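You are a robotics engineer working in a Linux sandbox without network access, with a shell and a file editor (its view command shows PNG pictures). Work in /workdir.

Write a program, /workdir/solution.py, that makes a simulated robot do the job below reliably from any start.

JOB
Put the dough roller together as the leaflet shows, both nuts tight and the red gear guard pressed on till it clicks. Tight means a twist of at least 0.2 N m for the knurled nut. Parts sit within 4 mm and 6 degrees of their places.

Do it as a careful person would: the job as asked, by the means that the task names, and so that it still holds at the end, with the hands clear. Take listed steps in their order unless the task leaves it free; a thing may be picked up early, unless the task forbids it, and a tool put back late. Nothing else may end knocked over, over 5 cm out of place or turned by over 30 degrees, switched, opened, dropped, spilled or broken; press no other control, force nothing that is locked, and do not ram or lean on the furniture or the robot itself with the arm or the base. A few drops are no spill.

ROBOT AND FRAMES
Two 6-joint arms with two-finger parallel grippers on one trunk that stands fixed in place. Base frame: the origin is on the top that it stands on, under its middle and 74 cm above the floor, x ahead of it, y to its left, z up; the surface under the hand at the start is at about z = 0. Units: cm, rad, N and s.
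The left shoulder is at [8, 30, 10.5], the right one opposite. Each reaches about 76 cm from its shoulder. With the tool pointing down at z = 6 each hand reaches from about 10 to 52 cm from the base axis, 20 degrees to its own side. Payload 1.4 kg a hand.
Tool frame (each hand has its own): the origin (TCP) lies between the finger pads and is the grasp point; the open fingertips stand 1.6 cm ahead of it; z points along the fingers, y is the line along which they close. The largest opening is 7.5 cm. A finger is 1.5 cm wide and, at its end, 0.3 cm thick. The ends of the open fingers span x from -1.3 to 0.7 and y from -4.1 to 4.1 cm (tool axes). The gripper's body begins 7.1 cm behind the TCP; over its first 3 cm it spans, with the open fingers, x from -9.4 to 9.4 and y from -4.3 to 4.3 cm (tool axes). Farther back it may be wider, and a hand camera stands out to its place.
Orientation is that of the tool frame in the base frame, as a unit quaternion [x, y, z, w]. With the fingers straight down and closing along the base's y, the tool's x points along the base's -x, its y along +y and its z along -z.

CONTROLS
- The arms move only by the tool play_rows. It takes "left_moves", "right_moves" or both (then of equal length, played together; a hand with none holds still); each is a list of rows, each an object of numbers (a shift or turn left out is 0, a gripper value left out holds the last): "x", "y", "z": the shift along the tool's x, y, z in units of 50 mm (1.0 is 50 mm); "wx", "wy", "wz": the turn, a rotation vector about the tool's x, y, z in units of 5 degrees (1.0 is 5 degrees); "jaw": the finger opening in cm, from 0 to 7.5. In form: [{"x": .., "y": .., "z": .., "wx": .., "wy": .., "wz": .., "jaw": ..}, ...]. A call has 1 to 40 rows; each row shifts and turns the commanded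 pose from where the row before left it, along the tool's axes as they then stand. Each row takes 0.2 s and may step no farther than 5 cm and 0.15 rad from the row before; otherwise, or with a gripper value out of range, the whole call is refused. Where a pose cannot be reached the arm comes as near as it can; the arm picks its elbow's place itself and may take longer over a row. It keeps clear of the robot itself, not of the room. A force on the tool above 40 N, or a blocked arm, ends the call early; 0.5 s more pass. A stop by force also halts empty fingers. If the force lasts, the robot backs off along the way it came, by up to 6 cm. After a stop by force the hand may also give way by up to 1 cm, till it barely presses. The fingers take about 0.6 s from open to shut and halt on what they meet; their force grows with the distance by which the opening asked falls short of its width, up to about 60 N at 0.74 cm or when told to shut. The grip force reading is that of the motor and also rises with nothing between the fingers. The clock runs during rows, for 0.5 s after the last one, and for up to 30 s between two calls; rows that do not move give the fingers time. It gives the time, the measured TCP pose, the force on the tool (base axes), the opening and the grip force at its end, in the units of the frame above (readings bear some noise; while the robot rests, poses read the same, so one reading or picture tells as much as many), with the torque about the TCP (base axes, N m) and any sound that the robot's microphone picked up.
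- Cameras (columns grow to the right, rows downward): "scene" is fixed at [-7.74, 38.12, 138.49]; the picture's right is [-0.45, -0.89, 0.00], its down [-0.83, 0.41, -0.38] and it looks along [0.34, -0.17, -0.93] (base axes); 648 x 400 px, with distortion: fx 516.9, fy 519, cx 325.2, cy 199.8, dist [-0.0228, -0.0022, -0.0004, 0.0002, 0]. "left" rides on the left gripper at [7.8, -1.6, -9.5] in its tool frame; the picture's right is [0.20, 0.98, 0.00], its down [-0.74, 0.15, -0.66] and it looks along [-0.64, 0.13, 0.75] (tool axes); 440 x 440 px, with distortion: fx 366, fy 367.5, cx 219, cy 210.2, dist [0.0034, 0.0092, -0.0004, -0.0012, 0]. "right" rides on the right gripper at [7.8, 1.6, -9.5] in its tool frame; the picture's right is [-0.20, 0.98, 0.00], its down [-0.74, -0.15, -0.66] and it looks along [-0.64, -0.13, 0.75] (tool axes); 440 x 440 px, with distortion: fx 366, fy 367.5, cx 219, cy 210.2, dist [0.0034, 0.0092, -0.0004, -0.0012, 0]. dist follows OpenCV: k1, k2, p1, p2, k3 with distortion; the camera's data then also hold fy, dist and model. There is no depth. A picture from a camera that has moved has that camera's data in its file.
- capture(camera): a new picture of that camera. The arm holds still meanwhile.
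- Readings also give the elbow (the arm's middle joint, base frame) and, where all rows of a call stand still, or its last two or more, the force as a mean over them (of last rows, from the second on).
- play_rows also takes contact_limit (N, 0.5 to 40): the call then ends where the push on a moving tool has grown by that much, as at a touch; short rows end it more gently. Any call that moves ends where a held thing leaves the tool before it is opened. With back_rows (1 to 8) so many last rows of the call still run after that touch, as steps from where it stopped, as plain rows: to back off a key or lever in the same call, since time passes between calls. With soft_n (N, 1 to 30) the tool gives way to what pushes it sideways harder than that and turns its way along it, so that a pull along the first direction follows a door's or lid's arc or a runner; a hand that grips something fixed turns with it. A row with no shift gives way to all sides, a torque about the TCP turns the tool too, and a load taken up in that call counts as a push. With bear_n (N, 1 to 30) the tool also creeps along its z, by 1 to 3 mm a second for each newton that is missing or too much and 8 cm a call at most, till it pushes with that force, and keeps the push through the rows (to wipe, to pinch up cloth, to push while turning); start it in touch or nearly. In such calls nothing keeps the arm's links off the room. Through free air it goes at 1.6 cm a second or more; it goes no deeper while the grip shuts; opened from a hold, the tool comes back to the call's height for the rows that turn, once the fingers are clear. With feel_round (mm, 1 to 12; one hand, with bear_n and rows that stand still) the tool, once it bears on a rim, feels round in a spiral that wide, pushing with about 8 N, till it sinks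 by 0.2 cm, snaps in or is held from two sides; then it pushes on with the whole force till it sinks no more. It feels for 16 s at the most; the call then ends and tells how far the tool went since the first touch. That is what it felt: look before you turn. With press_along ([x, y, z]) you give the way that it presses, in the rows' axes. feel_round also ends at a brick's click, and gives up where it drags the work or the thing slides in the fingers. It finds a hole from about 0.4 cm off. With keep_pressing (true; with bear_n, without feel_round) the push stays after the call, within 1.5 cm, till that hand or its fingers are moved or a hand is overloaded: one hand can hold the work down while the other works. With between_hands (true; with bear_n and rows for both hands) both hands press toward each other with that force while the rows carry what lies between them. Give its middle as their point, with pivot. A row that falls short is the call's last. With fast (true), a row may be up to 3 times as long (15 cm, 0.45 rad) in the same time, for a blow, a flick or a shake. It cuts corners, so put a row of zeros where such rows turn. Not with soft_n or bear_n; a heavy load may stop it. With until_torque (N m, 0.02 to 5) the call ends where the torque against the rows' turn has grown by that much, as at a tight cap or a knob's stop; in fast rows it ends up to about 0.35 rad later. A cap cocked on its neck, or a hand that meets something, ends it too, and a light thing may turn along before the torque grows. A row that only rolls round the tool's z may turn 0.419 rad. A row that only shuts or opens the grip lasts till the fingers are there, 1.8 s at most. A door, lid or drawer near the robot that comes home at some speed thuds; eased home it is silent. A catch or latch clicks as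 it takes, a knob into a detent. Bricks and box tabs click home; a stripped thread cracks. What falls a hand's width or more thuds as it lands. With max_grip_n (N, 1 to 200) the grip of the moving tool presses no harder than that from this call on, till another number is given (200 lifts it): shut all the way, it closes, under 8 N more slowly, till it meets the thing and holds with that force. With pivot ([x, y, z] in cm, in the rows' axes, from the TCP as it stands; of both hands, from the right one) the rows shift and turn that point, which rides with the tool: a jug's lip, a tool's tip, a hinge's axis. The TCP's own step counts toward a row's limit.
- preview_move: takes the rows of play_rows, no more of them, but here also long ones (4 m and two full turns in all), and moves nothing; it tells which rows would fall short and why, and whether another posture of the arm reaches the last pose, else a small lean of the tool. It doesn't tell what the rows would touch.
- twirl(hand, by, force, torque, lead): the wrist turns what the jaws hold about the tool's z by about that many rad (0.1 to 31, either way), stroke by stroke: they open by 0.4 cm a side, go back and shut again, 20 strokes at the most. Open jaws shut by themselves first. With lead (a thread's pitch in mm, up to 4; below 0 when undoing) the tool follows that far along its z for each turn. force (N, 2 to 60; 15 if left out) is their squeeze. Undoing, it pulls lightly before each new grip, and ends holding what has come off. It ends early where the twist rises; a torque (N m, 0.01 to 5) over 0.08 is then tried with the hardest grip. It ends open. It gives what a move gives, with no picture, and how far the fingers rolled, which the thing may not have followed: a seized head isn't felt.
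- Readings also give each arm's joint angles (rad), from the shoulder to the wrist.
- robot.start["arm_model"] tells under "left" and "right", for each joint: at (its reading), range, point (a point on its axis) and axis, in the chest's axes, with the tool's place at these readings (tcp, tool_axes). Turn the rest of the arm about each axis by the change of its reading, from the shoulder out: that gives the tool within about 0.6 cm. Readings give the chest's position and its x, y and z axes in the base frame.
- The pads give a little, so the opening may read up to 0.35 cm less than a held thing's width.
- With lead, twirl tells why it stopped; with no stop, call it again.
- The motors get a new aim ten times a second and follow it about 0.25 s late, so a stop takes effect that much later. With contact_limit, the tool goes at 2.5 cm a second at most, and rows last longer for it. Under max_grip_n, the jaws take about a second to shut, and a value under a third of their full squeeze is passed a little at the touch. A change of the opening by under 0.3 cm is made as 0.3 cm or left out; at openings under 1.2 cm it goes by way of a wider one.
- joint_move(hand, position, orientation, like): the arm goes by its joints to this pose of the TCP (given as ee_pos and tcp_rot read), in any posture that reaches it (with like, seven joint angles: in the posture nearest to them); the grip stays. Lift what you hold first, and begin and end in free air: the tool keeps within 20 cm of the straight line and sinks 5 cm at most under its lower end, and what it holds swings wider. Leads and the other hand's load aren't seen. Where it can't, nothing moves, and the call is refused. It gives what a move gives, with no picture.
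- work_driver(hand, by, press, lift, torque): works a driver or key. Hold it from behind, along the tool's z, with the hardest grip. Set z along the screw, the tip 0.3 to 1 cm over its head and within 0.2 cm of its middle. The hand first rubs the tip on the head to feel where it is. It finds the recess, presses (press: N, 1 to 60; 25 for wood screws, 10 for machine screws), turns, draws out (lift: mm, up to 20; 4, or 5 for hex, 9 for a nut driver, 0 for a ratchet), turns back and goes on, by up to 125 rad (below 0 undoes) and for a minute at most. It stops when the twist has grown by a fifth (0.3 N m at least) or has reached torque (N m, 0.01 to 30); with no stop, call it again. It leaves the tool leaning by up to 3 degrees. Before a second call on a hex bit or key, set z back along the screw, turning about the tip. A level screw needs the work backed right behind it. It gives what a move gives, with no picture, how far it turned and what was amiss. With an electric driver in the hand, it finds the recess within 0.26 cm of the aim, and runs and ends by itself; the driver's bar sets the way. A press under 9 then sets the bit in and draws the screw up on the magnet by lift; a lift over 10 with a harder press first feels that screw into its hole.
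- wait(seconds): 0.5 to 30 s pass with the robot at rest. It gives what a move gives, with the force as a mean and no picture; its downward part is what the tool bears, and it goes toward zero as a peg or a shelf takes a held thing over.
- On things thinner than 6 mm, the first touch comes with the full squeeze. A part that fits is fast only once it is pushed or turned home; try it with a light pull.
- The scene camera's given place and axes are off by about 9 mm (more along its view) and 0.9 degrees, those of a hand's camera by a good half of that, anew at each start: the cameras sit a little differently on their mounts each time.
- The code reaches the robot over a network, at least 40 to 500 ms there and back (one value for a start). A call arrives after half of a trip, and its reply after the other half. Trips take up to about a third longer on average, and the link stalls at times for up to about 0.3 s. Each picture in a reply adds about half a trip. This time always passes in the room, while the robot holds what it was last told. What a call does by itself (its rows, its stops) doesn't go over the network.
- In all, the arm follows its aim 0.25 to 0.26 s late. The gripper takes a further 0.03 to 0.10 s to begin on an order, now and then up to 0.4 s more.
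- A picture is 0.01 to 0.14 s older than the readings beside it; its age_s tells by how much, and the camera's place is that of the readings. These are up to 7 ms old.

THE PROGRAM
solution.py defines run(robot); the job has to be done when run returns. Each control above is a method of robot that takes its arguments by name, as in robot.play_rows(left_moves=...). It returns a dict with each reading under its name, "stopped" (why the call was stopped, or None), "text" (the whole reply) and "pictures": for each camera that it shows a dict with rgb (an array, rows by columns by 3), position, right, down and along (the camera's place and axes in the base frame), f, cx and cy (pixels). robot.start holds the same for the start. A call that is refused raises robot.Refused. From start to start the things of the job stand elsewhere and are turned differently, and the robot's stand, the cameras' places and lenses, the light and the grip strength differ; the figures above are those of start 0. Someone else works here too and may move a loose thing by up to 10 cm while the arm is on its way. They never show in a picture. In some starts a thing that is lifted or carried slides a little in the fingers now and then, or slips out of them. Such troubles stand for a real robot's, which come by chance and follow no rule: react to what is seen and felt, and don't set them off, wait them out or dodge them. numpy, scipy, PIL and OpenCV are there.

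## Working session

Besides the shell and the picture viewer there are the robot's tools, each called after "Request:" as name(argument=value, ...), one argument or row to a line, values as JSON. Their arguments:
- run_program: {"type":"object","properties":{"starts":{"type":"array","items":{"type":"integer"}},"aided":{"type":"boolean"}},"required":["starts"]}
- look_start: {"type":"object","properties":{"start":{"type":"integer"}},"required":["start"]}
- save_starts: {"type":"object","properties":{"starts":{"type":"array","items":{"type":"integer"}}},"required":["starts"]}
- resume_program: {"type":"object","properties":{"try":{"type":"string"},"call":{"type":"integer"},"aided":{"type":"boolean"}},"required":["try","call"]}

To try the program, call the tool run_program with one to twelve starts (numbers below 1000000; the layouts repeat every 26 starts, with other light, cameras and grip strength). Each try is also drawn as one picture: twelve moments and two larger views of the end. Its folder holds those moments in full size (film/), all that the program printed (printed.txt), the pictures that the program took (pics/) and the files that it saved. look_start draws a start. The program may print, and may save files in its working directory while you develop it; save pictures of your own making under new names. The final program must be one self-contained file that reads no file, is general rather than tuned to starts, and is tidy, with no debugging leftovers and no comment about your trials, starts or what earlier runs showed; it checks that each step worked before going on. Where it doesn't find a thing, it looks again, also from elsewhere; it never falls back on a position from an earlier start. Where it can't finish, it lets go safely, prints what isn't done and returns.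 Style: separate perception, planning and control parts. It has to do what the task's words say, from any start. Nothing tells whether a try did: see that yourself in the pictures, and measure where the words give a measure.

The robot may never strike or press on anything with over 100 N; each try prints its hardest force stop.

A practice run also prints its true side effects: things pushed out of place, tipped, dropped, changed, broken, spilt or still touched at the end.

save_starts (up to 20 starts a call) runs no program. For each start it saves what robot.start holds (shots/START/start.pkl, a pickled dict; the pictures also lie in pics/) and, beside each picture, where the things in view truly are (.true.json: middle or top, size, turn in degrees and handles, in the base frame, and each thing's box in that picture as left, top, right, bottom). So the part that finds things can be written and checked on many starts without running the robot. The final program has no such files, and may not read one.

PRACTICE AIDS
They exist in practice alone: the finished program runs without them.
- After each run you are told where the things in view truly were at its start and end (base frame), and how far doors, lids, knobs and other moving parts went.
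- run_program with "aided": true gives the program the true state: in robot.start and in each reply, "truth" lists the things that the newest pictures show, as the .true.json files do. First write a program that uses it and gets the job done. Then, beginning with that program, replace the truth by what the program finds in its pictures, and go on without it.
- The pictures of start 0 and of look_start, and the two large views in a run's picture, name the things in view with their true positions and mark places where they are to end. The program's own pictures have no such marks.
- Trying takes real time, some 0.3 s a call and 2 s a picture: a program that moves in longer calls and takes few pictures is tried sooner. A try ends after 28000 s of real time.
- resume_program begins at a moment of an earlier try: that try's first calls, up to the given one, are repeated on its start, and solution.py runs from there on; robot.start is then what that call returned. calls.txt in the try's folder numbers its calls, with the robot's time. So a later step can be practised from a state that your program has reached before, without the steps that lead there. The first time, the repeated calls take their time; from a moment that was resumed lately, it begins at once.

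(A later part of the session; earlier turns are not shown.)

```bash
cd /workdir; cat src/c_parts.py
```

```text
# ======================================================================================
# The things on the table, and the leaflet's steps
# ======================================================================================

BOTH = (-1, 1)
UPRIGHT_X, UPRIGHT_TOP, STUD_Y, STUD_TOP, SLOT_FLOOR = 7.1, 11.19, -2.5, 13.8, 4.5
WING_TOP, PLATE_Y, PLATE_PIN_TOP, BASE_TOP, BLOCK_TOP = 7.39, 6.61, 8.6, 1.4, 2.8
NUT_WIDTH = 2.7
HALF_TURN = pose(R=rot_z(np.pi))


@dataclass(eq=False)
class Grip:
    """The tool's pose in a part's axes, the part's width there, and how much the grip is disliked."""
    pose: np.ndarray
    width: float
    cost: float


@dataclass(eq=False)
class Kind:
    """`twins` are the turns that leave it looking the same, `usual` the ways it is laid out, `rests` the ways it can lie
    on the bare table, and `behind` is what stands unseen behind it. `turning` holds the grips for setting it upright."""
    name: str
    shape: Shape
    count: int = 1
    twins: list = field(default_factory=lambda: [np.eye(4)])
    rests: list = field(default_factory=lambda: [np.eye(4)])
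    grips: list = field(default_factory=list)
    turning: list = field(default_factory=list)
    usual: list = None
    round_about: int = None
    behind: list = field(default_factory=list)

    def __post_init__(self):
        self.usual = self.usual or self.rests[:1]
        self.ways = self.usual + [rest for rest in self.rests if rest is not self.usual[0]]

    def is_upright(self, T):
        return not self.turning or max((T @ twin)[2, 2] for twin in self.twins) > 0.8

    def period(self, rest):
        """The least turn on the table after which it looks the same, when it lies in this way."""
        if self.round_about is not None and abs(rest[2, self.round_about]) > 0.99:
            return 1e-3
        return np.pi if self.round_about is None and len(self.twins) > 1 and abs(rest[2, 2]) > 0.999 else 2 * np.pi

    def lie_alike(self, T, other):
        shift, turn = distance(*(place @ pose(self.shape.middle) for place in (self.twin_nearest(T, other), other)))
        return shift < 2.0 and turn < 22 * DEG

    def twin_nearest(self, T, other):
        """The pose that looks like T and is turned most like the other pose."""
        if self.round_about is None:
            return max((T @ twin for twin in self.twins), key=lambda t: np.trace(t[:3, :3].T @ other[:3, :3]))
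        D = T[:3, :3].T @ other[:3, :3]
        i, j = (self.round_about + 1) % 3, (self.round_about + 2) % 3
        return T @ pose(R=turns(self.round_about, np.arctan2(D[j, i] - D[i, j], D[i, i] + D[j, j])))


def lying(shape, *rotations):
    return [pose((0, 0, -(shape.corners @ R.T)[:, 2].min()), R) for R in rotations]


def grips_at(tip, across, toward, width, cost=0.0, pitches=(0, 10, 20, 30, 40, 46, 51, -10, -20, -30, -36, -41)):
    """Grips that close along `across` with the fingertips at `tip`, pointing about along `toward`."""
    grips = []
    across, toward = np.array(across, float), np.array(toward, float)
    for s, pitch in itertools.product(BOTH, pitches):
        R = np.c_[np.cross(s * across, toward), s * across, toward] @ rot_y(-pitch * DEG)
        point = np.array(tip) - toward * 0.5 * abs(np.sin(pitch * DEG))
        grips.append(Grip(pose(point - R @ [0.13, 0, FINGERTIP], R), width, cost + (pitch / 20) ** 2 + (pitch < 0) * 0.3))
    return grips


def grips_round(point, across, toward, width, angles=(37.5, 52.5)):
    """Grips that close along `across` with the pads on a point, at these angles from `toward` and its quarter turns."""
    return [Grip(pose(point, np.c_[np.cross(s * across, toward), s * across, toward] @ rot_y((a + quarter) * DEG))
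                 @ pose((0, 0, 0.6 - FINGERTIP)), width, 0.8) for s in BOTH for a in angles for quarter in range(0, 360, 90)]


X, Y, Z = np.eye(3)
ON_SIDE, ON_FACE, UPSIDE_DOWN = rot_x(np.pi / 2), rot_y(np.pi / 2), rot_x(np.pi)


PIN_RADIUS = 0.26
PINS = [(x, y, low, high) for x in (-UPRIGHT_X, UPRIGHT_X) for y, low, high in (
    (STUD_Y, UPRIGHT_TOP, STUD_TOP), (-STUD_Y, UPRIGHT_TOP, 12.2), (PLATE_Y, WING_TOP, PLATE_PIN_TOP), (-PLATE_Y, WING_TOP, PLATE_PIN_TOP))]


def frame_kind():
    solids = [box((-9.89, 12.39), (-8.39, 8.39), (0.16, 1.38), 'blue'), box((9.0, 11.04), (-2.15, 2.15), (1.38, BLOCK_TOP), 'red')]
    for x in (-UPRIGHT_X, UPRIGHT_X):
        xs = (x - 0.776, x + 0.776)
        solids.append(box(xs, (-3.565, 3.565), (1.38, 4.48), 'blue'))
        for s in BOTH:
            wing = [(s * 3.565, 4.07), (s * 3.565, WING_TOP), (s * 8.775, WING_TOP), (s * 8.775, 6.7)]
            solids += [box(xs, (s * 1.338, s * 3.565), (4.48, UPRIGHT_TOP), 'blue'), prism(wing, 0, *xs, 'blue')]
    solids += [rod((x, y), PIN_RADIUS, 2, low, high, 'steel', sides=12) for x, y, low, high in PINS]
    label = ring([(-5.04, -8.03), (5.04, -8.03), (5.04, -6.0), (-5.04, -6.0)], 2, 1.38)
    return Kind('frame', Shape(solids, [label], 0.25))


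def bearing_kind(name, height, paint, tips):
    floor, solids = height - 1.44, []
    for xs, half in (((-1.2, -0.89), 1.79), ((-0.89, 0.89), 1.23), ((0.89, 1.2), 1.79)):
        solids.append(box(xs, (-half, half), (0.04, floor), paint))
        for s in BOTH:
            outline = [(0.675, floor), (half, floor), (half, height - 0.03), (0.855, height - 0.03), (0.675, height - 0.36)]
            solids.append(prism(np.array(outline) * [s, 1], 0, *xs, paint))
    shape = Shape(solids, spacing=0.1)
    grips = [grip for y, z, cost in tips for grip in grips_at((0, y, z), X, -Z, 2.4, cost)]
    grips += [grip for x in (-1.05, 1.05) for grip in grips_at((x, 0, tips[0][1]), Y, -Z, 3.6, 2.0)]
    turning = grips_round((0, 0, min(height / 2, floor - 0.1)), X, -Z, 2.4) + grips_round(shape.middle, Y, -Z, 3.6)
    return Kind(name, shape, 2, [np.eye(4), HALF_TURN], lying(shape, np.eye(3), ON_SIDE, ON_FACE, UPSIDE_DOWN), grips, turning)


def roll_kind(name, wheel):
    solids = [rod((0, 0), 2.0, 0, -5.58, 5.58, 'steel', sides=32), rod((0, 0), 2.2, 0, 9.4, 10.4, 'white'),
              rod((0, 0), 0.6, 0, -11.7 if wheel else -8.6, 9.4, 'steel', sides=16)]
    solids += [rod((0, 0), 2.0, 0, s * 5.58, s * 5.78, 'steel', 1.8, sides=32) for s in BOTH]
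    if wheel:
        solids.append(rod((0, 0), 3.92, 0, -12.75, -11.7, 'black', sides=32))
    grips = [grip for x in (0, -1.2, 1.2, -2.4, 2.4) for grip in grips_at((x, 0, -1.0), Y, -Z, 4.0, 0.25 * x * x)]
    twins = [pose(R=rot_x(a * DEG)) for a in (0, 15, -15, 30, -30, 45, -45)]
    shape = Shape(solids)
    return Kind(name, shape, 1, twins, lying(shape, rot_y((4.4 if wheel else -0.7) * DEG)), grips, usual=[pose((0, 0, 4.6))], round_about=0)


def cap_kind():
    holes = [ring(circle((0, s * STUD_Y), 0.378, 16), 2, z) for s in BOTH for z in (0, 1.2)]
    shape = Shape([box((-0.89, 0.89), (-3.785, 3.785), (0, 1.2), 'steel')], holes, 0.1)
    grips = [grip for y, cost in ((STUD_Y, 0), (-STUD_Y, 0.5)) for grip in grips_at((0, y, 0.2), X, -Z, 1.8, cost)]
    turning = grips_round((0, 2.9, 0.6), X, -Z, 1.8) + grips_round((0, 3.1, 0.6), Z, X, 1.2)
    twins = [turn @ flip for turn in (np.eye(4), HALF_TURN) for flip in (np.eye(4), pose((0, 0, 1.2), UPSIDE_DOWN))]
    return Kind('cap', shape, 2, twins, lying(shape, np.eye(3), ON_FACE, ON_SIDE), grips, turning)


def nut_kind():
    solids = [rod((0, 0), 0.75, 2, 0, 0.62, 'brass'), rod((0, 0), 1.394, 2, 0.62, 1.57, 'brass', sides=32),
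              rod((0, 0), 0.837, 2, 1.69, 1.7, 'steel')]
    shape = Shape(solids, [ring(circle((0, 0), 0.327), 2, z) for z in (0, 1.7)], 0.08)
    twins = [pose(R=rot_z(a * DEG)) for a in range(0, 360, 20)]
    rests = lying(shape, np.eye(3), UPSIDE_DOWN, ON_FACE, rot_y(45 * DEG))
    grips = grips_at((0, 0, 0.35), Y, -Z, NUT_WIDTH)[:12] + grips_at((0, 0, 0.75), Y, -Z, NUT_WIDTH, 1.0, (47, 52))[:2]
    return Kind('nut', shape, 2, twins, rests, grips, grips_round((0, 0, 1.05), Y, -Z, NUT_WIDTH)[:8], round_about=2)


def guard_kind():
    shape = Shape([box((0.99, 1.23), (-2.77, 2.77), (0, 11.88), 'red'), box((-1.23, 1.23), (-2.77, 2.77), (11.64, 11.88), 'red')]
                  + [box((-1.23, 1.23), (s * 2.53, s * 2.77), (0, 11.88), 'red') for s in BOTH])
    grips = [grip for x, z, cost in ((0.2, 9.6, 0), (0.6, 10.4, 0.5), (0.2, 8.0, 0.5), (0.9, 10.8, 1.2), (0.7, 8.8, 0.8), (-0.3, 10.4, 0.8))
             for grip in grips_at((x, 0, z), Y, -Z, 5.6, cost, range(-70, 50, 10))]
    grips += [grip for s in BOTH for grip in grips_at((0, s * 1.9, 10.9), X, -Z, 2.5, 2.0, range(-30, 70, 10))]
    turning = [grip for z in (1.8, 6.0, 10.0) for grip in grips_round((0.2, 0, z), Y, -Z, 5.6, range(0, 90, 15))]
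    turning += [grip for s in BOTH for grip in grips_round((0, s * 2.3, 11.2), X, -Z, 2.5, range(0, 90, 15))]
    rests = lying(shape, np.eye(3), ON_FACE, ON_FACE.T, ON_SIDE, ON_SIDE.T, UPSIDE_DOWN)
    return Kind('guard', shape, 1, rests=rests, grips=grips, turning=turning)


def plate_kind():
    holes = [ring(circle((s * UPRIGHT_X, 0), 0.39, 16), 2, 0.48) for s in BOTH]
    shape = Shape([box((-8, 8), (-2.5, 2.5), (0.02, 0.48), 'white')]
                  + [box((s * 5.41, s * 5.78), (-2.5, 2.5), (0.48, 1.68), 'white') for s in BOTH], holes)
    grips = [grip for x in (0, -1.5, 1.5) for grip in grips_at((x, 0, 0.04), Y, -Z, 5.0, 0.6 + 0.3 * x * x)]
    grips += [grip for s in BOTH for y in (0, -1.0, 1.0, -2.0, 2.0)
              for grip in grips_at((s * 5.6, y, 0.68), X, -Z, 0.4, 0.3 * y * y, (0, 10, 20, 27, 32, 36, 40, -10, -20))]
    grips += [grip for s in BOTH for y in (-2.3, 2.3) for grip in grips_at((s * 5.6, y, 0.68), X, -Z, 0.4, 2.0, (34, 37, 40, 43))]
    usual = lying(shape, np.eye(3), rot_x(15 * DEG), rot_y(7 * DEG)) + [pose(1.2 * UP)]
    return Kind('plate', shape, 2, [np.eye(4), HALF_TURN], usual[:1], grips, usual=usual)


def roll_rest_kind():
    solids = [box((-8.5, 8.5), (-6, 6), (0, 0.4), 'brown')]
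    for x, y in itertools.product((-6.9, 6.9), (-4.5, 4.5)):
        solids.append(box((x - 0.5, x + 0.5), (y - 1.2, y + 1.2), (0.4, 4.0), 'brown'))
        solids += [box((x - 0.5, x + 0.5), (y + s * 0.7, y + s * 1.2), (4.0, 4.8), 'brown') for s in BOTH]
    return Kind('roll rest', Shape(solids, spacing=0.3), twins=[np.eye(4), HALF_TURN])


def plate_rest_kind():
    solids = [box((s * 3.5, s * 4.5), (-7.2, 7.2), (0, 1.2), 'brown') for s in BOTH] + [box((-3.5, 3.5), (-0.5, 0.5), (0, 0.8), 'brown')]
    return Kind('plate rest', Shape(solids, spacing=0.3), twins=[np.eye(4), HALF_TURN])


def leaflet_kind():
    sheet = prism([(0, 0), (0.6, 0), (13.6, 26.5), (13, 26.7)], 0, -21, 21, 'steel')
    prop = prism([(8, 15), (19.5, 0), (8, 0)], 0, -19, 19, 'steel')
    return Kind('leaflet', Shape([sheet], spacing=0.6), behind=[prop, box((-150, 150), (19, 40), (0, 150), 'wall')])


FRAME, CAP, NUT, GUARD, PLATE = frame_kind(), cap_kind(), nut_kind(), guard_kind(), plate_kind()
SHORT_BEARING = bearing_kind('short bearing', 2.4, 'brass', [(0, 0.22, 0), (1.2, 0.9, 1.0), (-1.2, 0.9, 1.0), (1.5, 0.9, 2.0), (-1.5, 0.9, 2.0)])
TALL_BEARING = bearing_kind('tall bearing', 4.2, 'black', [(0, 1.7, 0)])
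PLAIN_ROLL, WHEEL_ROLL = roll_kind('plain roll', False), roll_kind('handwheel roll', True)
ROLL_REST, PLATE_REST, LEAFLET = roll_rest_kind(), plate_rest_kind(), leaflet_kind()
ROLLING_PIN = Kind('rolling pin', Shape([rod((0, 2.75), 2.75, 0, -13, 13, 'wood'), rod((0, 2.75), 1.3, 0, -21, 21, 'wood')], spacing=0.5),
                   twins=[np.eye(4), HALF_TURN])
BY_SIZE = [[LEAFLET], [FRAME], [WHEEL_ROLL, PLAIN_ROLL, PLATE], [GUARD], [ROLL_REST], [PLATE_REST], [ROLLING_PIN],
           [CAP, TALL_BEARING, SHORT_BEARING, NUT]]


@dataclass(eq=False)
class Step:
    """A part's place in the frame's axes. `way` holds the shifts from that place, in their order, through which the
    part comes to it; at the last one it is still free. `catch` is how far above its place a thread or clip stops it,
    and `glides` how far above it the part may be let go, to slide home by itself."""
    kind: Kind
    seat: np.ndarray
    way: list
    catch: float = 0.0
    glides: float = 0.0

    @property
    def legs(self):
        return list(zip(self.way, self.way[1:] + [np.r_[self.way[-1][:2], self.catch]]))


def straight_down(kind, x, y, z, *levels, **more):
    return Step(kind, pose((x, y, z)), [UP * (level - z) for level in levels], **more)


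# The steps in the leaflet's order; those within one list may come in either order.
ENDS = (-UPRIGHT_X, UPRIGHT_X)
STAGES = [
    [straight_down(SHORT_BEARING, x, 0, SLOT_FLOOR, UPRIGHT_TOP + 0.45) for x in ENDS],
    [straight_down(PLAIN_ROLL, 0, 0, SLOT_FLOOR + 1.56, UPRIGHT_TOP + 1.2, SLOT_FLOOR + 4.6)],
    [straight_down(TALL_BEARING, x, 0, SLOT_FLOOR + 2.4, UPRIGHT_TOP + 0.45) for x in ENDS],
    [straight_down(WHEEL_ROLL, 0, 0, SLOT_FLOOR + 5.76, UPRIGHT_TOP + 1.9)],
    [straight_down(CAP, x, 0, UPRIGHT_TOP, STUD_TOP + 0.4) for x in ENDS],
    [straight_down(NUT, x, STUD_Y, UPRIGHT_TOP + 1.2, STUD_TOP + 0.4, catch=0.6) for x in ENDS],
    [Step(GUARD, pose((10.15, 0, BASE_TOP)), [np.array([2.0, 0, 2.3]), np.array([0.35, 0, 2.3])], catch=0.6)],
    [straight_down(PLATE, 0, s * PLATE_Y, WING_TOP + 0.2, PLATE_PIN_TOP + 0.7, glides=0.25) for s in BOTH]]


@dataclass(eq=False)
class Thing:
    """Something on the table. `exact` tells that a hand's camera has measured it since it last moved."""
    kind: Kind
    pose: np.ndarray
    exact: bool = False

    @property
    def middle(self):
        return apply(self.pose, self.kind.shape.middle)

    @property
    def lowest(self):
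        return apply(self.pose, self.kind.shape.corners)[:, 2].min()

    @property
    def extent(self):
        """The corners of the box around it."""
        return apply(self.pose, list(itertools.product(*zip(self.kind.shape.low, self.kind.shape.high))))

    @property
    def bulk(self):
        """The solids to keep clear of."""
        return [solid.moved(self.pose) for solid in self.kind.shape.solids + self.kind.behind]
```

```bash
cd /workdir; cat src/l_handler.py src/m_job.py
```

```text
# ======================================================================================
# Control: handling the parts
# ======================================================================================

SEATED, ASTRAY = 0.42, 0.7
PLATE_SEATED, PLATE_ON_PINS = 0.65, 1.1
NUT_SQUEEZE, NUT_TWIST = 40, 0.33
CLIP_FORCES = (24, 26, 28, 30)
# Where each try aims, counted from where the pictures put the hole.
PROBES = ring(np.vstack([np.zeros((4, 2)), circle((0, 0), 0.16, 5)[[0, 2, 4, 1, 3]], circle((0, 0), -0.28, 7)[[0, 2, 4, 6, 1, 3, 5]]]), 2, 0)


class Handler:
    """Picks parts up, puts them down, fits them to the frame and makes them fast."""

    def __init__(self, world, arms, sight):
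        self.world, self.arms, self.sight = world, arms, sight

    def hover(self, side, thing, grip):
        """Brings the open fingers over a part, and follows it until a picture shows it where it was thought to be.
        Returns the tool's pose for the grip."""
        for _ in range(3):
            thought = thing.pose @ grip.pose
            self.arms.travel_to(side, backed_off(thought), widest_opening(self.world, side, thing, thought, grip.width))
            gone = self.sight.is_gone(side, thing)
            T, thing.exact = thing.pose @ grip.pose, False
            if gone:
                break
            if distance(thought, T)[0] < 1.5:
                if has_room(self.world, side, T, [thing]):
                    return T
                break
        raise Setback('the %s is not where the hand expects it' % thing.kind.name)

    def pick(self, hop):
        world, arms, side, grip, thing = self.world, self.arms, hop.side, hop.grip, hop.thing
        thing.pose = hop.start
        T, opening = self.hover(side, thing, grip), world.openings[side]
        arms.settle(side, arms.within_reach(side, backed_off(T, APPROACH - 0.3)))
        miss = arms.settle(side, arms.within_reach(side, T), 12)
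        sunk = np.clip((world.tool(side) - T)[2, 3], 0, max(0, -thing.lowest))
        T = shifted(T, UP * sunk)
        if miss - sunk > 0.6:
            raise Setback('the fingers do not get round the %s' % thing.kind.name)
        if not arms.shut_on(side, grip.width):
            arms.set_jaw(side, opening)
            raise Setback('the fingers missed the %s' % thing.kind.name)
        self.sight.overview.forget(thing)
        play = step_to(world.tool(side), T) * [1, 0, 1, 0, 1, 0]
        world.holds[side], thing.exact = Hold(thing, nudged(np.eye(4), play) @ inv(grip.pose), grip.width), True
        self.lift(side)
        if not self.sight.held_in(self.sight.look(side)):
            raise Setback('the %s does not sit well between the fingers' % thing.kind.name)

    def lift(self, side):
        """Lifts the held part clear of everything. If it does not come, lets go of it where it is."""
        thing = self.world.holds[side].thing
        T = self.arms.within_reach(side, shifted(self.world.tool(side), UP * lift_to_clear(self.world, thing)))
        if not self.arms.feel_to(side, T, 20):
            self.let_go(side)
            raise Setback('the %s does not come up' % thing.kind.name)

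    def let_go(self, side):
        """Opens the fingers and draws them up clear of the part."""
        self.arms.unload(side)
        hold, self.world.holds[side] = self.world.holds[side], None
        hold.thing.exact = False
        self.sight.overview.forget(hold.thing)
        self.arms.set_jaw(side, opened(hold.width, TIGHT_GAP))
        tips = apply(self.world.tool(side), fingers(3.0).corners)[:, 2].min()
        self.arms.rise(side, np.clip(hold.thing.extent[:, 2].max() - tips + 1, 2.2, 8))

    def put_down(self, side, place):
        hold = self.world.holds[side]
        self.arms.travel_to(side, shifted(place @ inv(hold.pose), UP * APPROACH))
        self.sight.held_in(self.sight.look(side))
        self.arms.glide(side, self.arms.within_reach(side, shifted(place @ inv(hold.pose), UP * 0.8)))
        self.lower(side, 2.1)

    def lower(self, side, depth):
        """Lowers the held part until it bears on something, and lets go of it."""
        thing = self.world.holds[side].thing
        self.arms.feel_to(side, self.arms.within_reach(side, shifted(self.world.tool(side), -UP * depth)), 6, 0.25)
        self.world.strayed[thing.kind] = thing.middle
        self.let_go(side)

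    def misplacement(self, side, place):
        """Looks at the held part and the frame. Returns how the part is off a place in the frame's axes, as a shift
        and an angle, and the tool's pose that puts it there."""
        picture, hold = self.sight.look(side), self.world.holds[side]
        self.sight.held_in(picture)
        frame, place = self.sight.frame_in(picture), shifted(place, hold.bias)
        T = self.arms.within_reach(side, frame @ place @ inv(hold.pose), (frame @ place)[:3, 3])
        return (inv(frame) @ hold.thing.pose - place)[:3, 3], distance(self.world.tool(side), T)[1], T

    def line_up(self, side, place):
        """Brings the held part to a free place in the frame's axes. Returns the tool's pose for that."""
        for _ in range(4):
            shift, angle, T = self.misplacement(side, place)
            if np.linalg.norm(shift[:2]) < 0.3 and abs(shift[2]) < 0.5 and angle < 1.2 * DEG:
                break
            self.arms.glide(side, T)
        return T

    def rejudge_distance(self, side, height):
        """A plate that bears on its pins but seems to stand higher is farther from the camera than it seems.
        Takes that into account, and returns whether it makes a difference."""
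        hold = self.world.holds[side]
        change = np.clip(hold.bias[2] + height - PLATE_ON_PINS, 0, 0.7) - hold.bias[2]
        if hold.thing.kind is not PLATE or abs(change) < 0.2:
            return False
        sight = (inv(self.world.frame.pose) @ self.world.tool(side))[:3, :3] @ unit((self.sight.mounts[side] - hold.pose)[:3, 3] * [1, 0, 1])
        hold.bias = (hold.bias[2] + change) * np.r_[sight[:2] / max(sight[2], 0.6), 1]
        return True

    def insert(self, side, start, place, overshoot):
        """Moves the held part from a free place in the frame's axes into a narrow one. Friction leaves the hand off its aim
        by the same amount whenever it comes the same way, so the miss of one try is made good in the next."""
        world, arms, hold, aim = self.world, self.arms, self.world.holds[side], None
        lead = (start - place)[:3, 3]
        back, way = unit(lead), -world.frame.pose[:3, :3] @ unit(lead)
        for attempt, probe in enumerate(PROBES):
            if aim is None:
                aim, length, held = self.line_up(side, start), np.linalg.norm(lead), hold.pose
            if not has_room(world, side, world.frame.pose @ shifted(place, 0.25 * back) @ inv(hold.pose)):
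                raise Setback('the %s has shifted too far in the fingers' % hold.thing.kind.name)
            stir = 0.6 * (attempt % 3 == 2)
            stopped = arms.tap(side, shifted(aim, probe), way, 1.15, stir)
            shift, angle, T = self.misplacement(side, place)
            if SEATED < shift @ back < length - 0.65 and np.linalg.norm(np.cross(shift, back)) < ASTRAY:
                arms.feel_to(side, shifted(T, way * overshoot), 8, 0.4)
                shift, angle, T = self.misplacement(side, place)
            left, (slid, swung) = shift @ back, distance(held, hold.pose)
            seated = left < (PLATE_SEATED - hold.bias[2] / 2 if hold.thing.kind is PLATE else SEATED)
            if np.linalg.norm(np.cross(shift, back)) > ASTRAY or not seated and (slid > 0.5 or max(swung, angle) > 3.5 * DEG):
                arms.feel_to(side, arms.within_reach(side, shifted(world.tool(side), way * (left - np.linalg.norm(lead)))), 15)
                aim = None
            elif seated:
                return
            elif not stopped and self.rejudge_distance(side, left):
                aim = None
            elif left < length - 0.65:
                length = left + 0.4
                aim = arms.within_reach(side, shifted(T, -way * length))
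            elif not stir:
                here, there = hold.thing.pose, shifted(T @ hold.pose, probe - way * left)
                aim = shifted(turned(aim, here[:3, 3], yaw_of(there @ inv(here))), (there - here)[:3, 3])
        raise Setback('the %s does not go in' % hold.thing.kind.name)

    def clip_on(self, side, seat):
        """Sets the held part right over its clip and presses it down until it clicks."""
        hold, above, forces = self.world.holds[side], shifted(seat, 0.35 * UP), list(CLIP_FORCES)
        aim = shifted(self.misplacement(side, above)[2], 0.35 * UP)
        for attempt in range(12):
            self.arms.tap(side, aim, -UP, 0.35)
            shift, angle, T = self.misplacement(side, above)
            if np.abs(shift[:2]).max() > ASTRAY or not forces:
                break
            aim = self.arms.within_reach(side, shifted(T, UP * shift[2]) @ inv(self.world.tool(side)) @ aim, hold.thing.pose[:3, 3])
            ready = np.abs(shift[:2]).max() < 0.13 and angle < 1.5 * DEG
            if shift[2] < 0.8 and (ready or attempt % 3 == 2) and self.arms.press_to_click(side, forces.pop(0)):
                return
        raise Setback('the %s does not click' % hold.thing.kind.name)

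    def fit(self, hop):
        """Brings the held part along its way to its seat, and lets go of it there."""
        world, side, step, hold = self.world, hop.side, hop.step, self.world.holds[hop.side]
        seat = step.kind.twin_nearest(step.seat, inv(world.frame.pose) @ hop.goal)
        entries = [world.frame.pose @ shifted(seat, step.way[0] + UP * extra) @ inv(hold.pose) for extra in (1.2, 0.7, 0.2)]
        self.arms.travel_to(side, next((T for T in entries if self.arms.reaches(side, T)), entries[-1]))
        passed = []
        try:
            for start, end in step.legs:
                passed.append(shifted(seat, start))
                self.insert(side, passed[-1], shifted(seat, end), 0.5 * (start is step.way[-1] and step.kind is not GUARD))
            if step.kind is NUT:
                self.start_thread(side, step)
            elif step.kind is GUARD:
                self.clip_on(side, seat)
        except Setback:
            for place in passed[::-1] if world.holds[side] else ():
                self.arms.feel_to(side, self.arms.within_reach(side, world.frame.pose @ place @ inv(hold.pose)), 15)
            raise
        world.set_in(step, hop.thing)
        self.let_go(side)

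    def start_thread(self, side, step):
        """Gives the held nut, which sits on its stud's smooth tip, its first turn."""
        world = self.world
        tools, fine = circling(world, side, world.holds[side].thing, shifted(world.tool(side), -UP * 0.4), world.seat(step)[:3, 3])
        self.arms.through(side, tools[:np.r_[True, fine[1:], False].argmin()], pressing=True)

    def tighten(self, side, step, stroke):
        """Turns a nut down, stroke by stroke, until it has reached its seat and its twist stops a stroke at once."""
        world, arms, nut, opening = self.world, self.arms, self.world.seated[step], opened(NUT_WIDTH, TIGHT_GAP + 0.2)
        arms.travel_to(side, backed_off(pose(nut.pose[:3, 3]) @ stroke[0], 2.2), opening)
        for _ in range(10 * 60 // len(stroke)):
            arms.glide(side, pose(nut.pose[:3, 3]) @ stroke[0])
            off = self.sight.off_seat(side, step, nut)
            if off is not None:
                world.slack[step] = np.clip(off[2, 3], 0, step.catch + 0.2)
            world.refresh()
            tools = pose(nut.pose[:3, 3]) @ stroke
            if not arms.shut_on(side, NUT_WIDTH, NUT_SQUEEZE):
                arms.set_jaw(side, opening, max_grip_n=200)
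                world.lose(world.unseat(step))
                raise Lost('the nut is not on its stud')
            try:
                stopped = arms.through(side, tools[1:], until_torque=NUT_TWIST)
                reached = np.argmin([distance(T, world.tool(side))[1] for T in tools])
            finally:
                arms.set_jaw(side, opening, max_grip_n=200)
            if stopped and reached < 5 and world.slack[step] < 0.3:
                del world.slack[step]
                return arms.rise(side, APPROACH)
            arms.through(side, tools[reached::-1])
        raise Setback('the nut does not get tight')


# ======================================================================================
# The job
# ======================================================================================

class Job:
    """Works through the leaflet. After a setback it frees the hands, takes stock and goes on from what it then knows."""

    MOST_TRIES, MOST_SETBACKS = 80, 30

    def __init__(self, robot):
        self.world = World()
        self.arms = Arms(robot, self.world)
        self.sight = Sight(robot, self.world, self.arms)
        self.scout = Scout(self.world, self.arms, self.sight)
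        self.handler = Handler(self.world, self.arms, self.sight)
        self.failed = []

    def steps_due(self):
        """What is left of the first stage that is not done."""
        return next(filter(None, ([step for step in stage if not self.world.is_done(step)] for stage in STAGES)), [])

    def dislike(self, kind, side, grip):
        """A change of arms costs a little; a grip like one that has failed costs more."""
        alike = [distance(twin @ hop.grip.pose, grip.pose) for hop in self.failed if hop.thing.kind is kind and hop.side == side
                 for twin in kind.twins[:1]]
        return 0.8 * (side != self.scout.working) + sum(2.0 * np.exp(-shift - turn / (20 * DEG)) for shift, turn in alike)

    def plan(self, things, aside=False):
        return best_hop([GripPlanner(self.world, thing, step, functools.partial(self.dislike, thing.kind), aside)
                         for thing in things for step in self.world.open_steps(thing.kind)])

    def next_hop(self, kind):
        """The next carry toward putting a part of this kind on the frame, with that part or one in the way."""
        world, scout = self.world, self.scout
        thing = about_to_be_shut_in(world) or scout.find(kind)
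        things, aside = [thing] if thing else world.loose(kind), False
        for _ in range(3):
            if not things:
                return None
            hop = self.plan(things, aside)
            thing = hop.thing if hop else min(things, key=lambda thing: thing.exact)
            scout.inspect(thing, hop)
            hop = self.plan([thing], aside)
            in_the_way = lying_on(world, thing) or (None if hop else crowding(world, thing))
            if not in_the_way:
                if hop and (hop.cost < GripPlanner.DEAD_END or aside or thing.kind is not kind):
                    return hop
                break
            things, aside = [in_the_way], in_the_way.kind is not kind
        raise Setback('no way to bring the %s to its place' % thing.kind.name)

    def carry(self, hop):
        self.scout.take_over(hop.side)
        pushed = False
        try:
            self.handler.pick(hop)
            if hop.final:
                pushed = True
                self.handler.fit(hop)
                self.scout.confirm(hop.side, hop.step)
                pushed = hop.step.kind is GUARD
            else:
                self.handler.put_down(hop.side, hop.goal)
        except Setback as setback:
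            if not isinstance(setback, Lost):
                self.failed.append(hop)
            raise
        finally:
            if pushed:
                self.world.calibration.doubt_frame()

    def tighten(self, step):
        strokes = {side: longest_stroke(self.world, side, self.world.seated[step]) for side in SIDES}
        side = max(SIDES, key=lambda side: len(strokes[side]) * (1.5 if side == self.scout.working else 1))
        if len(strokes[side]) < 8:
            raise Setback('no room to turn the nut')
        self.scout.take_over(side)
        self.handler.tighten(side, step, strokes[side])

    def advance(self):
        """Tightens one nut or carries one part."""
        steps = self.steps_due()
        self.scout.take_stock()
        self.scout.find(FRAME)
        for step in steps:
            if step in self.world.slack:
                return self.tighten(step)
        if hop := self.next_hop(steps[0].kind):
            self.carry(hop)

    def free_hands(self, anyhow):
        """Puts down what is held on a free spot, or, if it has to be done anyhow, where it is. Then draws the arms back."""
        for side, hold in self.world.holds.items():
            if hold and anyhow:
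                self.handler.lower(side, hold.thing.lowest + 1)
            elif hold:
                self.handler.lift(side)
                hop = self.plan([hold.thing], aside=True)
                if not hop:
                    raise Setback('no free spot for the %s' % hold.thing.kind.name)
                self.handler.put_down(side, hop.goal)
            elif side == self.scout.working:
                self.arms.rise(side, APPROACH)
        self.scout.stand_back()

    def goes_through(self, action, *arguments):
        try:
            action(*arguments)
            return True
        except Exception as trouble:
            print('Setback:', trouble)
            self.world.setbacks += 1
            return False

    def attempt(self, action):
        """Returns whether the action went through. If it did not, the hands are freed for what comes next."""
        if self.goes_through(action):
            return True
        any(self.goes_through(self.free_hands, anyhow) for anyhow in (False, False, False, True, True))
        return False

    def run(self):
        any(self.attempt(self.scout.survey) for _ in range(3))
        for _ in range(self.MOST_TRIES):
            if self.steps_due() and self.world.setbacks < self.MOST_SETBACKS and not any(self.world.holds.values()):
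                self.attempt(self.advance)
        self.attempt(self.scout.stand_back)
        undone = [step.kind.name for stage in STAGES for step in stage if not self.world.is_done(step)]
        print('Not done: ' + ', '.join(undone) if undone else 'The dough roller is assembled.')


def run(robot):
    Job(robot).run()
```

```bash
cd /workdir; cat src/j_arms.py src/k_scout.py
```

```text
# ======================================================================================
# Control: moving the arms
# ======================================================================================

OUT_OF_REACH = 'out of reach'


def row_for(step):
    return dict(zip(('x', 'y', 'z', 'wx', 'wy', 'wz'), map(float, np.r_[step[:3] / 5, step[3:] / (5 * DEG)])))


def rows_between(A, B):
    shift, turn = distance(A, B)
    poses = [blend(A, B, t) for t in np.linspace(0, 1, int(max(shift / 4.8, turn / 0.145)) + 2)]
    return [row_for(step_to(a, b)) for a, b in zip(poses, poses[1:])]


def paced(count):
    """Shares of a way of `count` full steps, with shorter steps at both ends."""
    rows = int(np.ceil(count)) + 3
    steps = np.minimum(np.minimum(np.arange(1, rows + 1), np.arange(rows, 0, -1)), 3.0)
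    return np.cumsum(steps) / steps.sum()


class Arms:
    """Moves the arms. Every move starts from the measured pose, so an error left by one is made good by the next."""

    def __init__(self, robot, world):
        self.robot, self.world, self.read, self.asked, self.forces, self.sounds = robot, world, {}, {}, {}, ''
        self.take(robot.start)

    def take(self, reply):
        self.sounds += str(reply.get('heard') or '')
        for side in SIDES:
            self.world.openings[side], self.forces[side] = reply[side + '_opening'], np.array(reply[side + '_contact_force'])
            self.world.postures[side] = np.delete(reply[side + '_joint angles'], 2)
            self.note(side, pose(reply[side + '_ee_pos'], Rotation.from_quat(reply[side + '_tcp_rot']).as_matrix()))

    def note(self, side, read):
        """Takes in the tool's pose as it reads, which tells the joint angles more finely than their own readings do."""
        self.read[side], posture = read, posture_for(side, read)
        if np.abs(posture - self.world.postures[side]).max() < 0.05:
            self.world.postures[side] = posture
        self.world.refresh()

    def send(self, side, rows, **options):
        try:
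            reply = self.robot.play_rows(**{side + '_moves': rows}, **options)
        except self.robot.Refused as refusal:
            raise Setback('a move was refused: %s' % refusal)
        self.take(reply)
        hold = self.world.holds[side]
        if hold and self.world.openings[side] < min(0.4 * hold.width, 0.5):
            self.world.drop(side)
            raise Lost('the %s slipped out of the fingers' % hold.thing.kind.name)
        return reply

    def play(self, side, poses, jaw=None, pressing=False, **options):
        """Takes the tool through poses, given as they are to read. Returns why it stopped early, if it did.
        After `pressing`, the next move starts from the last pose asked."""
        start = self.asked.pop(side, self.read[side])
        rows = [row for a, b in zip([start] + poses, poses) for row in rows_between(a, b)]
        if jaw is not None:
            rows[0]['jaw'] = float(jaw)
        for k in range(0, len(rows), 40):
            reply = self.send(side, rows[k:k + 40], **options)
            if reply['stopped']:
                return reply['stopped']
            if any(OUT_OF_REACH in key for key in reply):
                return OUT_OF_REACH
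        if pressing:
            self.asked[side] = poses[-1]
        return None

    def come_to_rest(self, side):
        """A nearly straight arm goes on drifting for a second after a move."""
        if self.world.postures[side][2] < 36 * DEG:
            self.take(self.robot.wait(seconds=1.2))

    def set_jaw(self, side, opening, **options):
        self.send(side, [{'jaw': float(opening)}, {}], **options)

    def shut_on(self, side, width, squeeze=200):
        """Shuts the fingers. Returns whether they have met something of this width."""
        self.set_jaw(side, 0, max_grip_n=squeeze)
        return max(width - 0.55, 0.4 * width) < self.world.openings[side] < width + 0.3

    def follow(self, side, postures, jaw=None):
        """Goes along straight lines in joint space."""
        poses = []
        for a, b in zip([self.world.postures[side], *postures], postures):
            tools = tool_at(side, np.linspace(a, b, 9))
            shift, turn = 8 * np.max([distance(*pair) for pair in zip(tools, tools[1:])], 0)
            poses += list(tool_at(side, a + paced(max(shift / 3.5, turn / 0.13))[:, None] * (b - a)))
        return self.play(side, poses, jaw)

    def is_at(self, side, posture):
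        shift, turn = distance(self.read[side], tool_at(side, posture))
        return shift < 1.5 and turn < 4 * DEG

    def travel(self, side, goal, jaw=None):
        """Goes to a posture by a free path. The jaws move on the way if there is room at its start, or else at its end."""
        if goal is None:
            raise Setback('the %s arm does not reach' % side)
        world = self.world
        early = jaw if jaw and Surroundings(world, side).gaps(world.postures[side][None], FULL_OPENING)[0] > 1.5 else None
        for _ in range(5):
            stopped = self.follow(side, find_path(world, side, goal, early or world.openings[side]), early)
            if stopped and stopped != OUT_OF_REACH:
                raise Setback('the %s arm was stopped: %s' % (side, stopped))
            if self.is_at(side, goal):
                if jaw and abs(world.openings[side] - jaw) > 0.3:
                    self.set_jaw(side, jaw)
                return
        raise Setback('the %s arm fell short' % side)

    def travel_to(self, side, T, jaw=None):
        self.travel(side, eased(self.world, side, T), jaw)

    def park(self, side, outward=65 * DEG):
        goal = parking(self.world, side, outward)
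        if not self.is_at(side, goal):
            self.travel(side, goal)

    def reading_for(self, side, T):
        """How the tool's pose reads when it truly is T or, if that lies just beyond reach, T with a slight lean."""
        posture = self.world.calibration.posture(side, T)
        if self.world.leeway(side, posture) < -0.02:
            posture = eased(self.world, side, T, leans=LEANS[LEANS < 2 * SLIGHT_LEAN])
        if posture is None:
            raise Setback('the %s arm does not reach' % side)
        return tool_at(side, posture)

    def glide(self, side, T, pace=1.5, **options):
        """Goes to a true pose in a straight line, by `pace` cm a row at most."""
        start, goal = self.read[side], self.reading_for(side, T)
        shift, turn = distance(start, goal)
        count = int(max(shift / pace, turn / 0.07)) + 1
        return self.play(side, [blend(start, goal, (k + 1) / count) for k in range(count)], **options)

    def settle(self, side, T, limit=None):
        """Goes to a pose, by feel if a limit is given, and again while friction leaves the tool off it. Returns the miss."""
        for _ in range(3):
            free = self.feel_to(side, T, limit) if limit else not self.glide(side, T)
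            miss = distance(self.world.tool(side), T)[0]
            if miss < 0.35 or not free:
                break
        return miss

    def reaches(self, side, T):
        return self.world.leeway(side, self.world.calibration.posture(side, T)) > 0.04

    def within_reach(self, side, T, about=None):
        """The tool pose T, leant where the arm would not reach it otherwise; if nothing helps, the pose that the tool has."""
        goal = eased(self.world, side, T, about)
        return self.world.tool(side) if goal is None else self.world.calibration.true_tool(side, goal)

    def rise(self, side, height):
        """Draws the tool back upward."""
        T = self.world.tool(side)
        self.through(side, [self.within_reach(side, backed_off(T, h)) for h in np.linspace(0, height, int(height / 1.2) + 2)[1:]])

    def through(self, side, poses, **options):
        return self.play(side, [self.reading_for(side, T) for T in poses], **options)

    def feel_to(self, side, T, limit, pace=0.5):
        """Glides until something stops the tool. The joints' friction can feign a touch, so it tries again while it gets on."""
        for attempt in range(5):
            before = self.world.tool(side)
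            if not self.glide(side, T, pace, contact_limit=limit):
                return True
            if attempt and distance(before, self.world.tool(side))[0] < 0.2:
                break
        return False

    def tap(self, side, T, way, depth, stir=0.0):
        """Shakes the joints' friction off just short of the pose T, then goes `depth` beyond it along a way. With `stir`
        it goes on in a spiral that wide, so that a part that has landed beside its hole finds it."""
        fading, share = np.linspace(0.9, 0, 10), np.linspace(0, 1, 21 if stir else 1)[1:]
        shifts = [(0, 0, -0.3)] * 2 + [(0.55 * f * np.cos(14 * f), 0.55 * f * np.sin(14 * f), -0.3) for f in fading]
        shifts += [(0, 0, z) for z in np.linspace(-0.3, depth, 8)[1:]]
        shifts += [(stir * min(1, 2 * s, 6 - 6 * s) * np.cos(18 * s), stir * min(1, 2 * s, 6 - 6 * s) * np.sin(18 * s), depth) for s in share]
        across, start = unit(np.cross(way, Y + Z)), self.reading_for(side, T)
        poses = np.array([shifted(start, shift) for shift in shifts @ np.array([across, np.cross(across, way), way])])
        within = self.world.leeway(side, posture_for(side, poses)) > -0.025
        return self.play(side, list(poses[within]) or [start], pressing=True)

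    def press_to_click(self, side, most):
        """Presses down harder and harder, up to a force, and keeps the tool from drifting aside. Returns whether it clicked."""
        start, self.sounds = self.read[side], ''
        for _ in range(10):
            drift = ((self.read[side] - start)[:3, 3] * [1, 1, 0]).clip(-0.3, 0.3)
            stopped = self.play(side, [shifted(self.asked.get(side, self.read[side]), -0.6 * UP - 0.6 * drift)], pressing=True)
            if 'snap' in self.sounds or 'click' in self.sounds:
                return True
            if stopped or self.forces[side][2] > most:
                break
        return False

    def unload(self, side):
        """Stops pressing, and stays where the tool is."""
        if side in self.asked:
            self.play(side, [self.read[side]])


# ======================================================================================
# Control: looking for things
# ======================================================================================

SURVEY_ANGLES = (65 * DEG, 20 * DEG, 105 * DEG)


def sits(step, off):
    """Whether a part with this pose in its seat's axes is in its place. A nut may be anywhere on its stud, and for
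    the guard its click is the finer proof."""
    corners, scale = step.kind.shape.corners, 2.5 if step.kind is GUARD else 1
    moved = apply(off, corners) - corners - UP * np.clip(off[2, 3], 0, STUD_TOP - step.seat[2, 3]) * (step.kind is NUT)
    return np.linalg.norm(moved.mean(0)) < 0.45 * scale and np.linalg.norm(moved, axis=1).max() < 0.75 * scale


class Scout:
    """Moves the arms so that the cameras show what is needed. One arm works at a time, while the other is parked."""

    def __init__(self, world, arms, sight):
        self.world, self.arms, self.sight, self.overview = world, arms, sight, sight.overview
        self.working, self.searched = None, collections.defaultdict(collections.Counter)

    def stand_back(self, outward=SURVEY_ANGLES[0]):
        for side in sorted(SIDES, key=lambda side: side != self.working):
            self.arms.park(side, outward)

    def take_stock(self):
        self.sight.overlook()
        self.overview.take_stock()

    def survey(self):
        """Finds what is on the table, moving the arms out of the fixed camera's way."""
        self.overview.take_stock()
        for side in SIDES:
            self.arms.rise(side, max(0, 20 - self.world.tool(side)[2, 3]))
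        for angle in SURVEY_ANGLES:
            self.stand_back(angle)
            self.world.things.clear()
            self.take_stock()
            if not any(kind.grips or kind is FRAME for kind in self.world.missing()):
                break

    def view(self, points, sides, used=(), near=None):
        """Brings the camera of one of these arms to where it shows some points, away from the postures used before.
        Returns that arm's side, or None."""
        world, least = self.world, max(19, 1.3 * np.linalg.norm(np.ptp(points, axis=0)))
        options = [(side, least + np.array(more)) for side in sides for more in ((0, 10), (10, 25))]
        options += [(side, ranges) for ranges in ((17, least + 3), (45, 75)) for side in sides]
        for side, ranges in options:
            close_to = near if near is not None and side == sides[0] else world.postures[side]
            posture = viewpoint(world, side, self.sight.mounts[side], points, ranges, used, close_to)
            if posture is not None and side != self.working:
                self.take_over(side)
                return self.view(points, [side], used, close_to)
            if posture is not None:
                self.arms.park(other_side(side))
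                self.arms.travel(side, posture, FULL_OPENING)
                return side
        return None

    def views(self, points, sides, count, near=None):
        """Goes to one view of some points after the other, and yields the side of the arm that has it."""
        used = []
        while len(used) < count and (side := self.view(points, sides, used, near)):
            used.append(self.world.postures[side])
            yield side

    def nearer_first(self, point):
        return sorted(SIDES, key=lambda side: np.linalg.norm(point - shoulder(side)))

    def take_over(self, side):
        """Lets an arm work. The first time, and when the frame may have moved, it looks at the frame from a few places."""
        self.arms.park(other_side(side))
        self.working, frame, calibration = side, self.world.frame, self.world.calibration
        for _ in self.views(frame.middle[None], [side], 7) if frame and not calibration.is_sound(side) else ():
            self.sight.frame_in(self.sight.look(side))
            if calibration.is_sound(side):
                break

    def inspect(self, thing, hop):
        """Measures a loose part closely, from near the grip that is planned, until a view bears out what was thought before."""
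        side, seen, faced = hop.side if hop else self.nearer_first(thing.middle)[0], [], False
        self.take_over(side)
        near = eased(self.world, side, backed_off(hop.start @ hop.grip.pose, 7)) if hop else None
        for count, viewer in enumerate(self.views(thing.extent, [side, other_side(side)], 5 if thing.kind is GUARD else 3, near)):
            T, plain = self.sight.recognise_around(viewer, thing)
            if T is not None:
                seen.append(thing.pose)
                thing.pose, thing.exact, faced = T, True, faced or plain
            if T is not None and faced and any(thing.kind.lie_alike(T, earlier) for earlier in seen) or count and not seen:
                break
        if not seen:
            self.overview.refuted.append(thing)
            self.overview.forget(thing)
            self.world.lose(thing)
            raise Lost('the %s is not where it was' % thing.kind.name)

    def confirm(self, side, step):
        """Checks that the part that has just been let go sits in its place."""
        thing, seen = self.world.seated[step], None
        for viewer in itertools.chain([side], self.views(thing.extent, [side, other_side(side)], 2)):
            off = self.sight.off_seat(viewer, step, thing)
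            if off is not None:
                if sits(step, off):
                    return
                seen = off
        self.world.unseat(step)
        if seen is None:
            self.world.lose(thing)
            raise Lost('the %s is not to be seen on the frame' % thing.kind.name)
        thing.pose = self.world.seat(step) @ seen
        raise Setback('the %s does not sit in its place' % thing.kind.name)

    def find(self, kind):
        """Sees to it that a loose thing of this kind is known: by the fixed camera if it can, or else by the hands' cameras.
        Returns None or, if it is nowhere to be seen, a plate under which it may lie."""
        world = self.world
        for angle in SURVEY_ANGLES:
            if not world.loose(kind):
                self.stand_back(angle)
                self.take_stock()
        if world.loose(kind) or self.hunt(kind):
            return None
        self.overview.refuted.clear()
        for plate in world.loose(PLATE):
            self.inspect(plate, None)
        raised = [plate for plate in world.loose(PLATE) if plate.middle[2] > 1.2 and kind.grips]
        if not raised:
            raise Setback('no %s is to be found' % kind.name)
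        return max(raised, key=lambda plate: lifted_gaps(plate, world.things, [0])[0])

    def found_seated(self, step):
        """Looks whether a part that has gone astray has ended up in its place after all."""
        world, thing = self.world, Thing(step.kind, self.world.seat(step))
        for side in self.views(thing.extent, self.nearer_first(thing.middle), 2):
            off = self.sight.off_seat(side, step, thing, 0.5)
            if off is not None:
                thing.pose = world.seat(step) @ off
                world.things.append(thing)
                if sits(step, off) and step.kind is not GUARD:
                    world.set_in(step, thing)
                return True
        return False

    def hunt(self, kind):
        """Looks over the table with the hands' cameras: first where the fixed one cannot see, and where the part was lost."""
        world, spots = self.world, self.world.spots
        doubt = np.where(self.overview.shows(spots), 0.1, 1.0)
        if kind in world.strayed:
            near_frame = world.frame and np.linalg.norm((world.strayed[kind] - world.frame.middle)[:2]) < 14
            if near_frame and any(self.found_seated(step) for step in world.open_steps(kind)):
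                return True
            doubt *= 1 + 20 * np.exp(-np.linalg.norm((spots - world.strayed[kind])[:, :2], axis=1) / 8)
        close, searched = cKDTree(spots).query_ball_point(spots, 7), self.searched[kind]
        for _ in range(8):
            left = doubt * 0.2 ** np.array([searched[tuple(spot)] for spot in spots])
            target = np.argmax([left[some].sum() for some in close])
            searched.update(map(tuple, spots[close[target]]))
            if side := self.view(spots[target][None], self.nearer_first(spots[target])):
                searched.update(map(tuple, spots[self.sight.search_with(side)]))
                if world.loose(kind):
                    searched.clear()
                    return True
        return False
```

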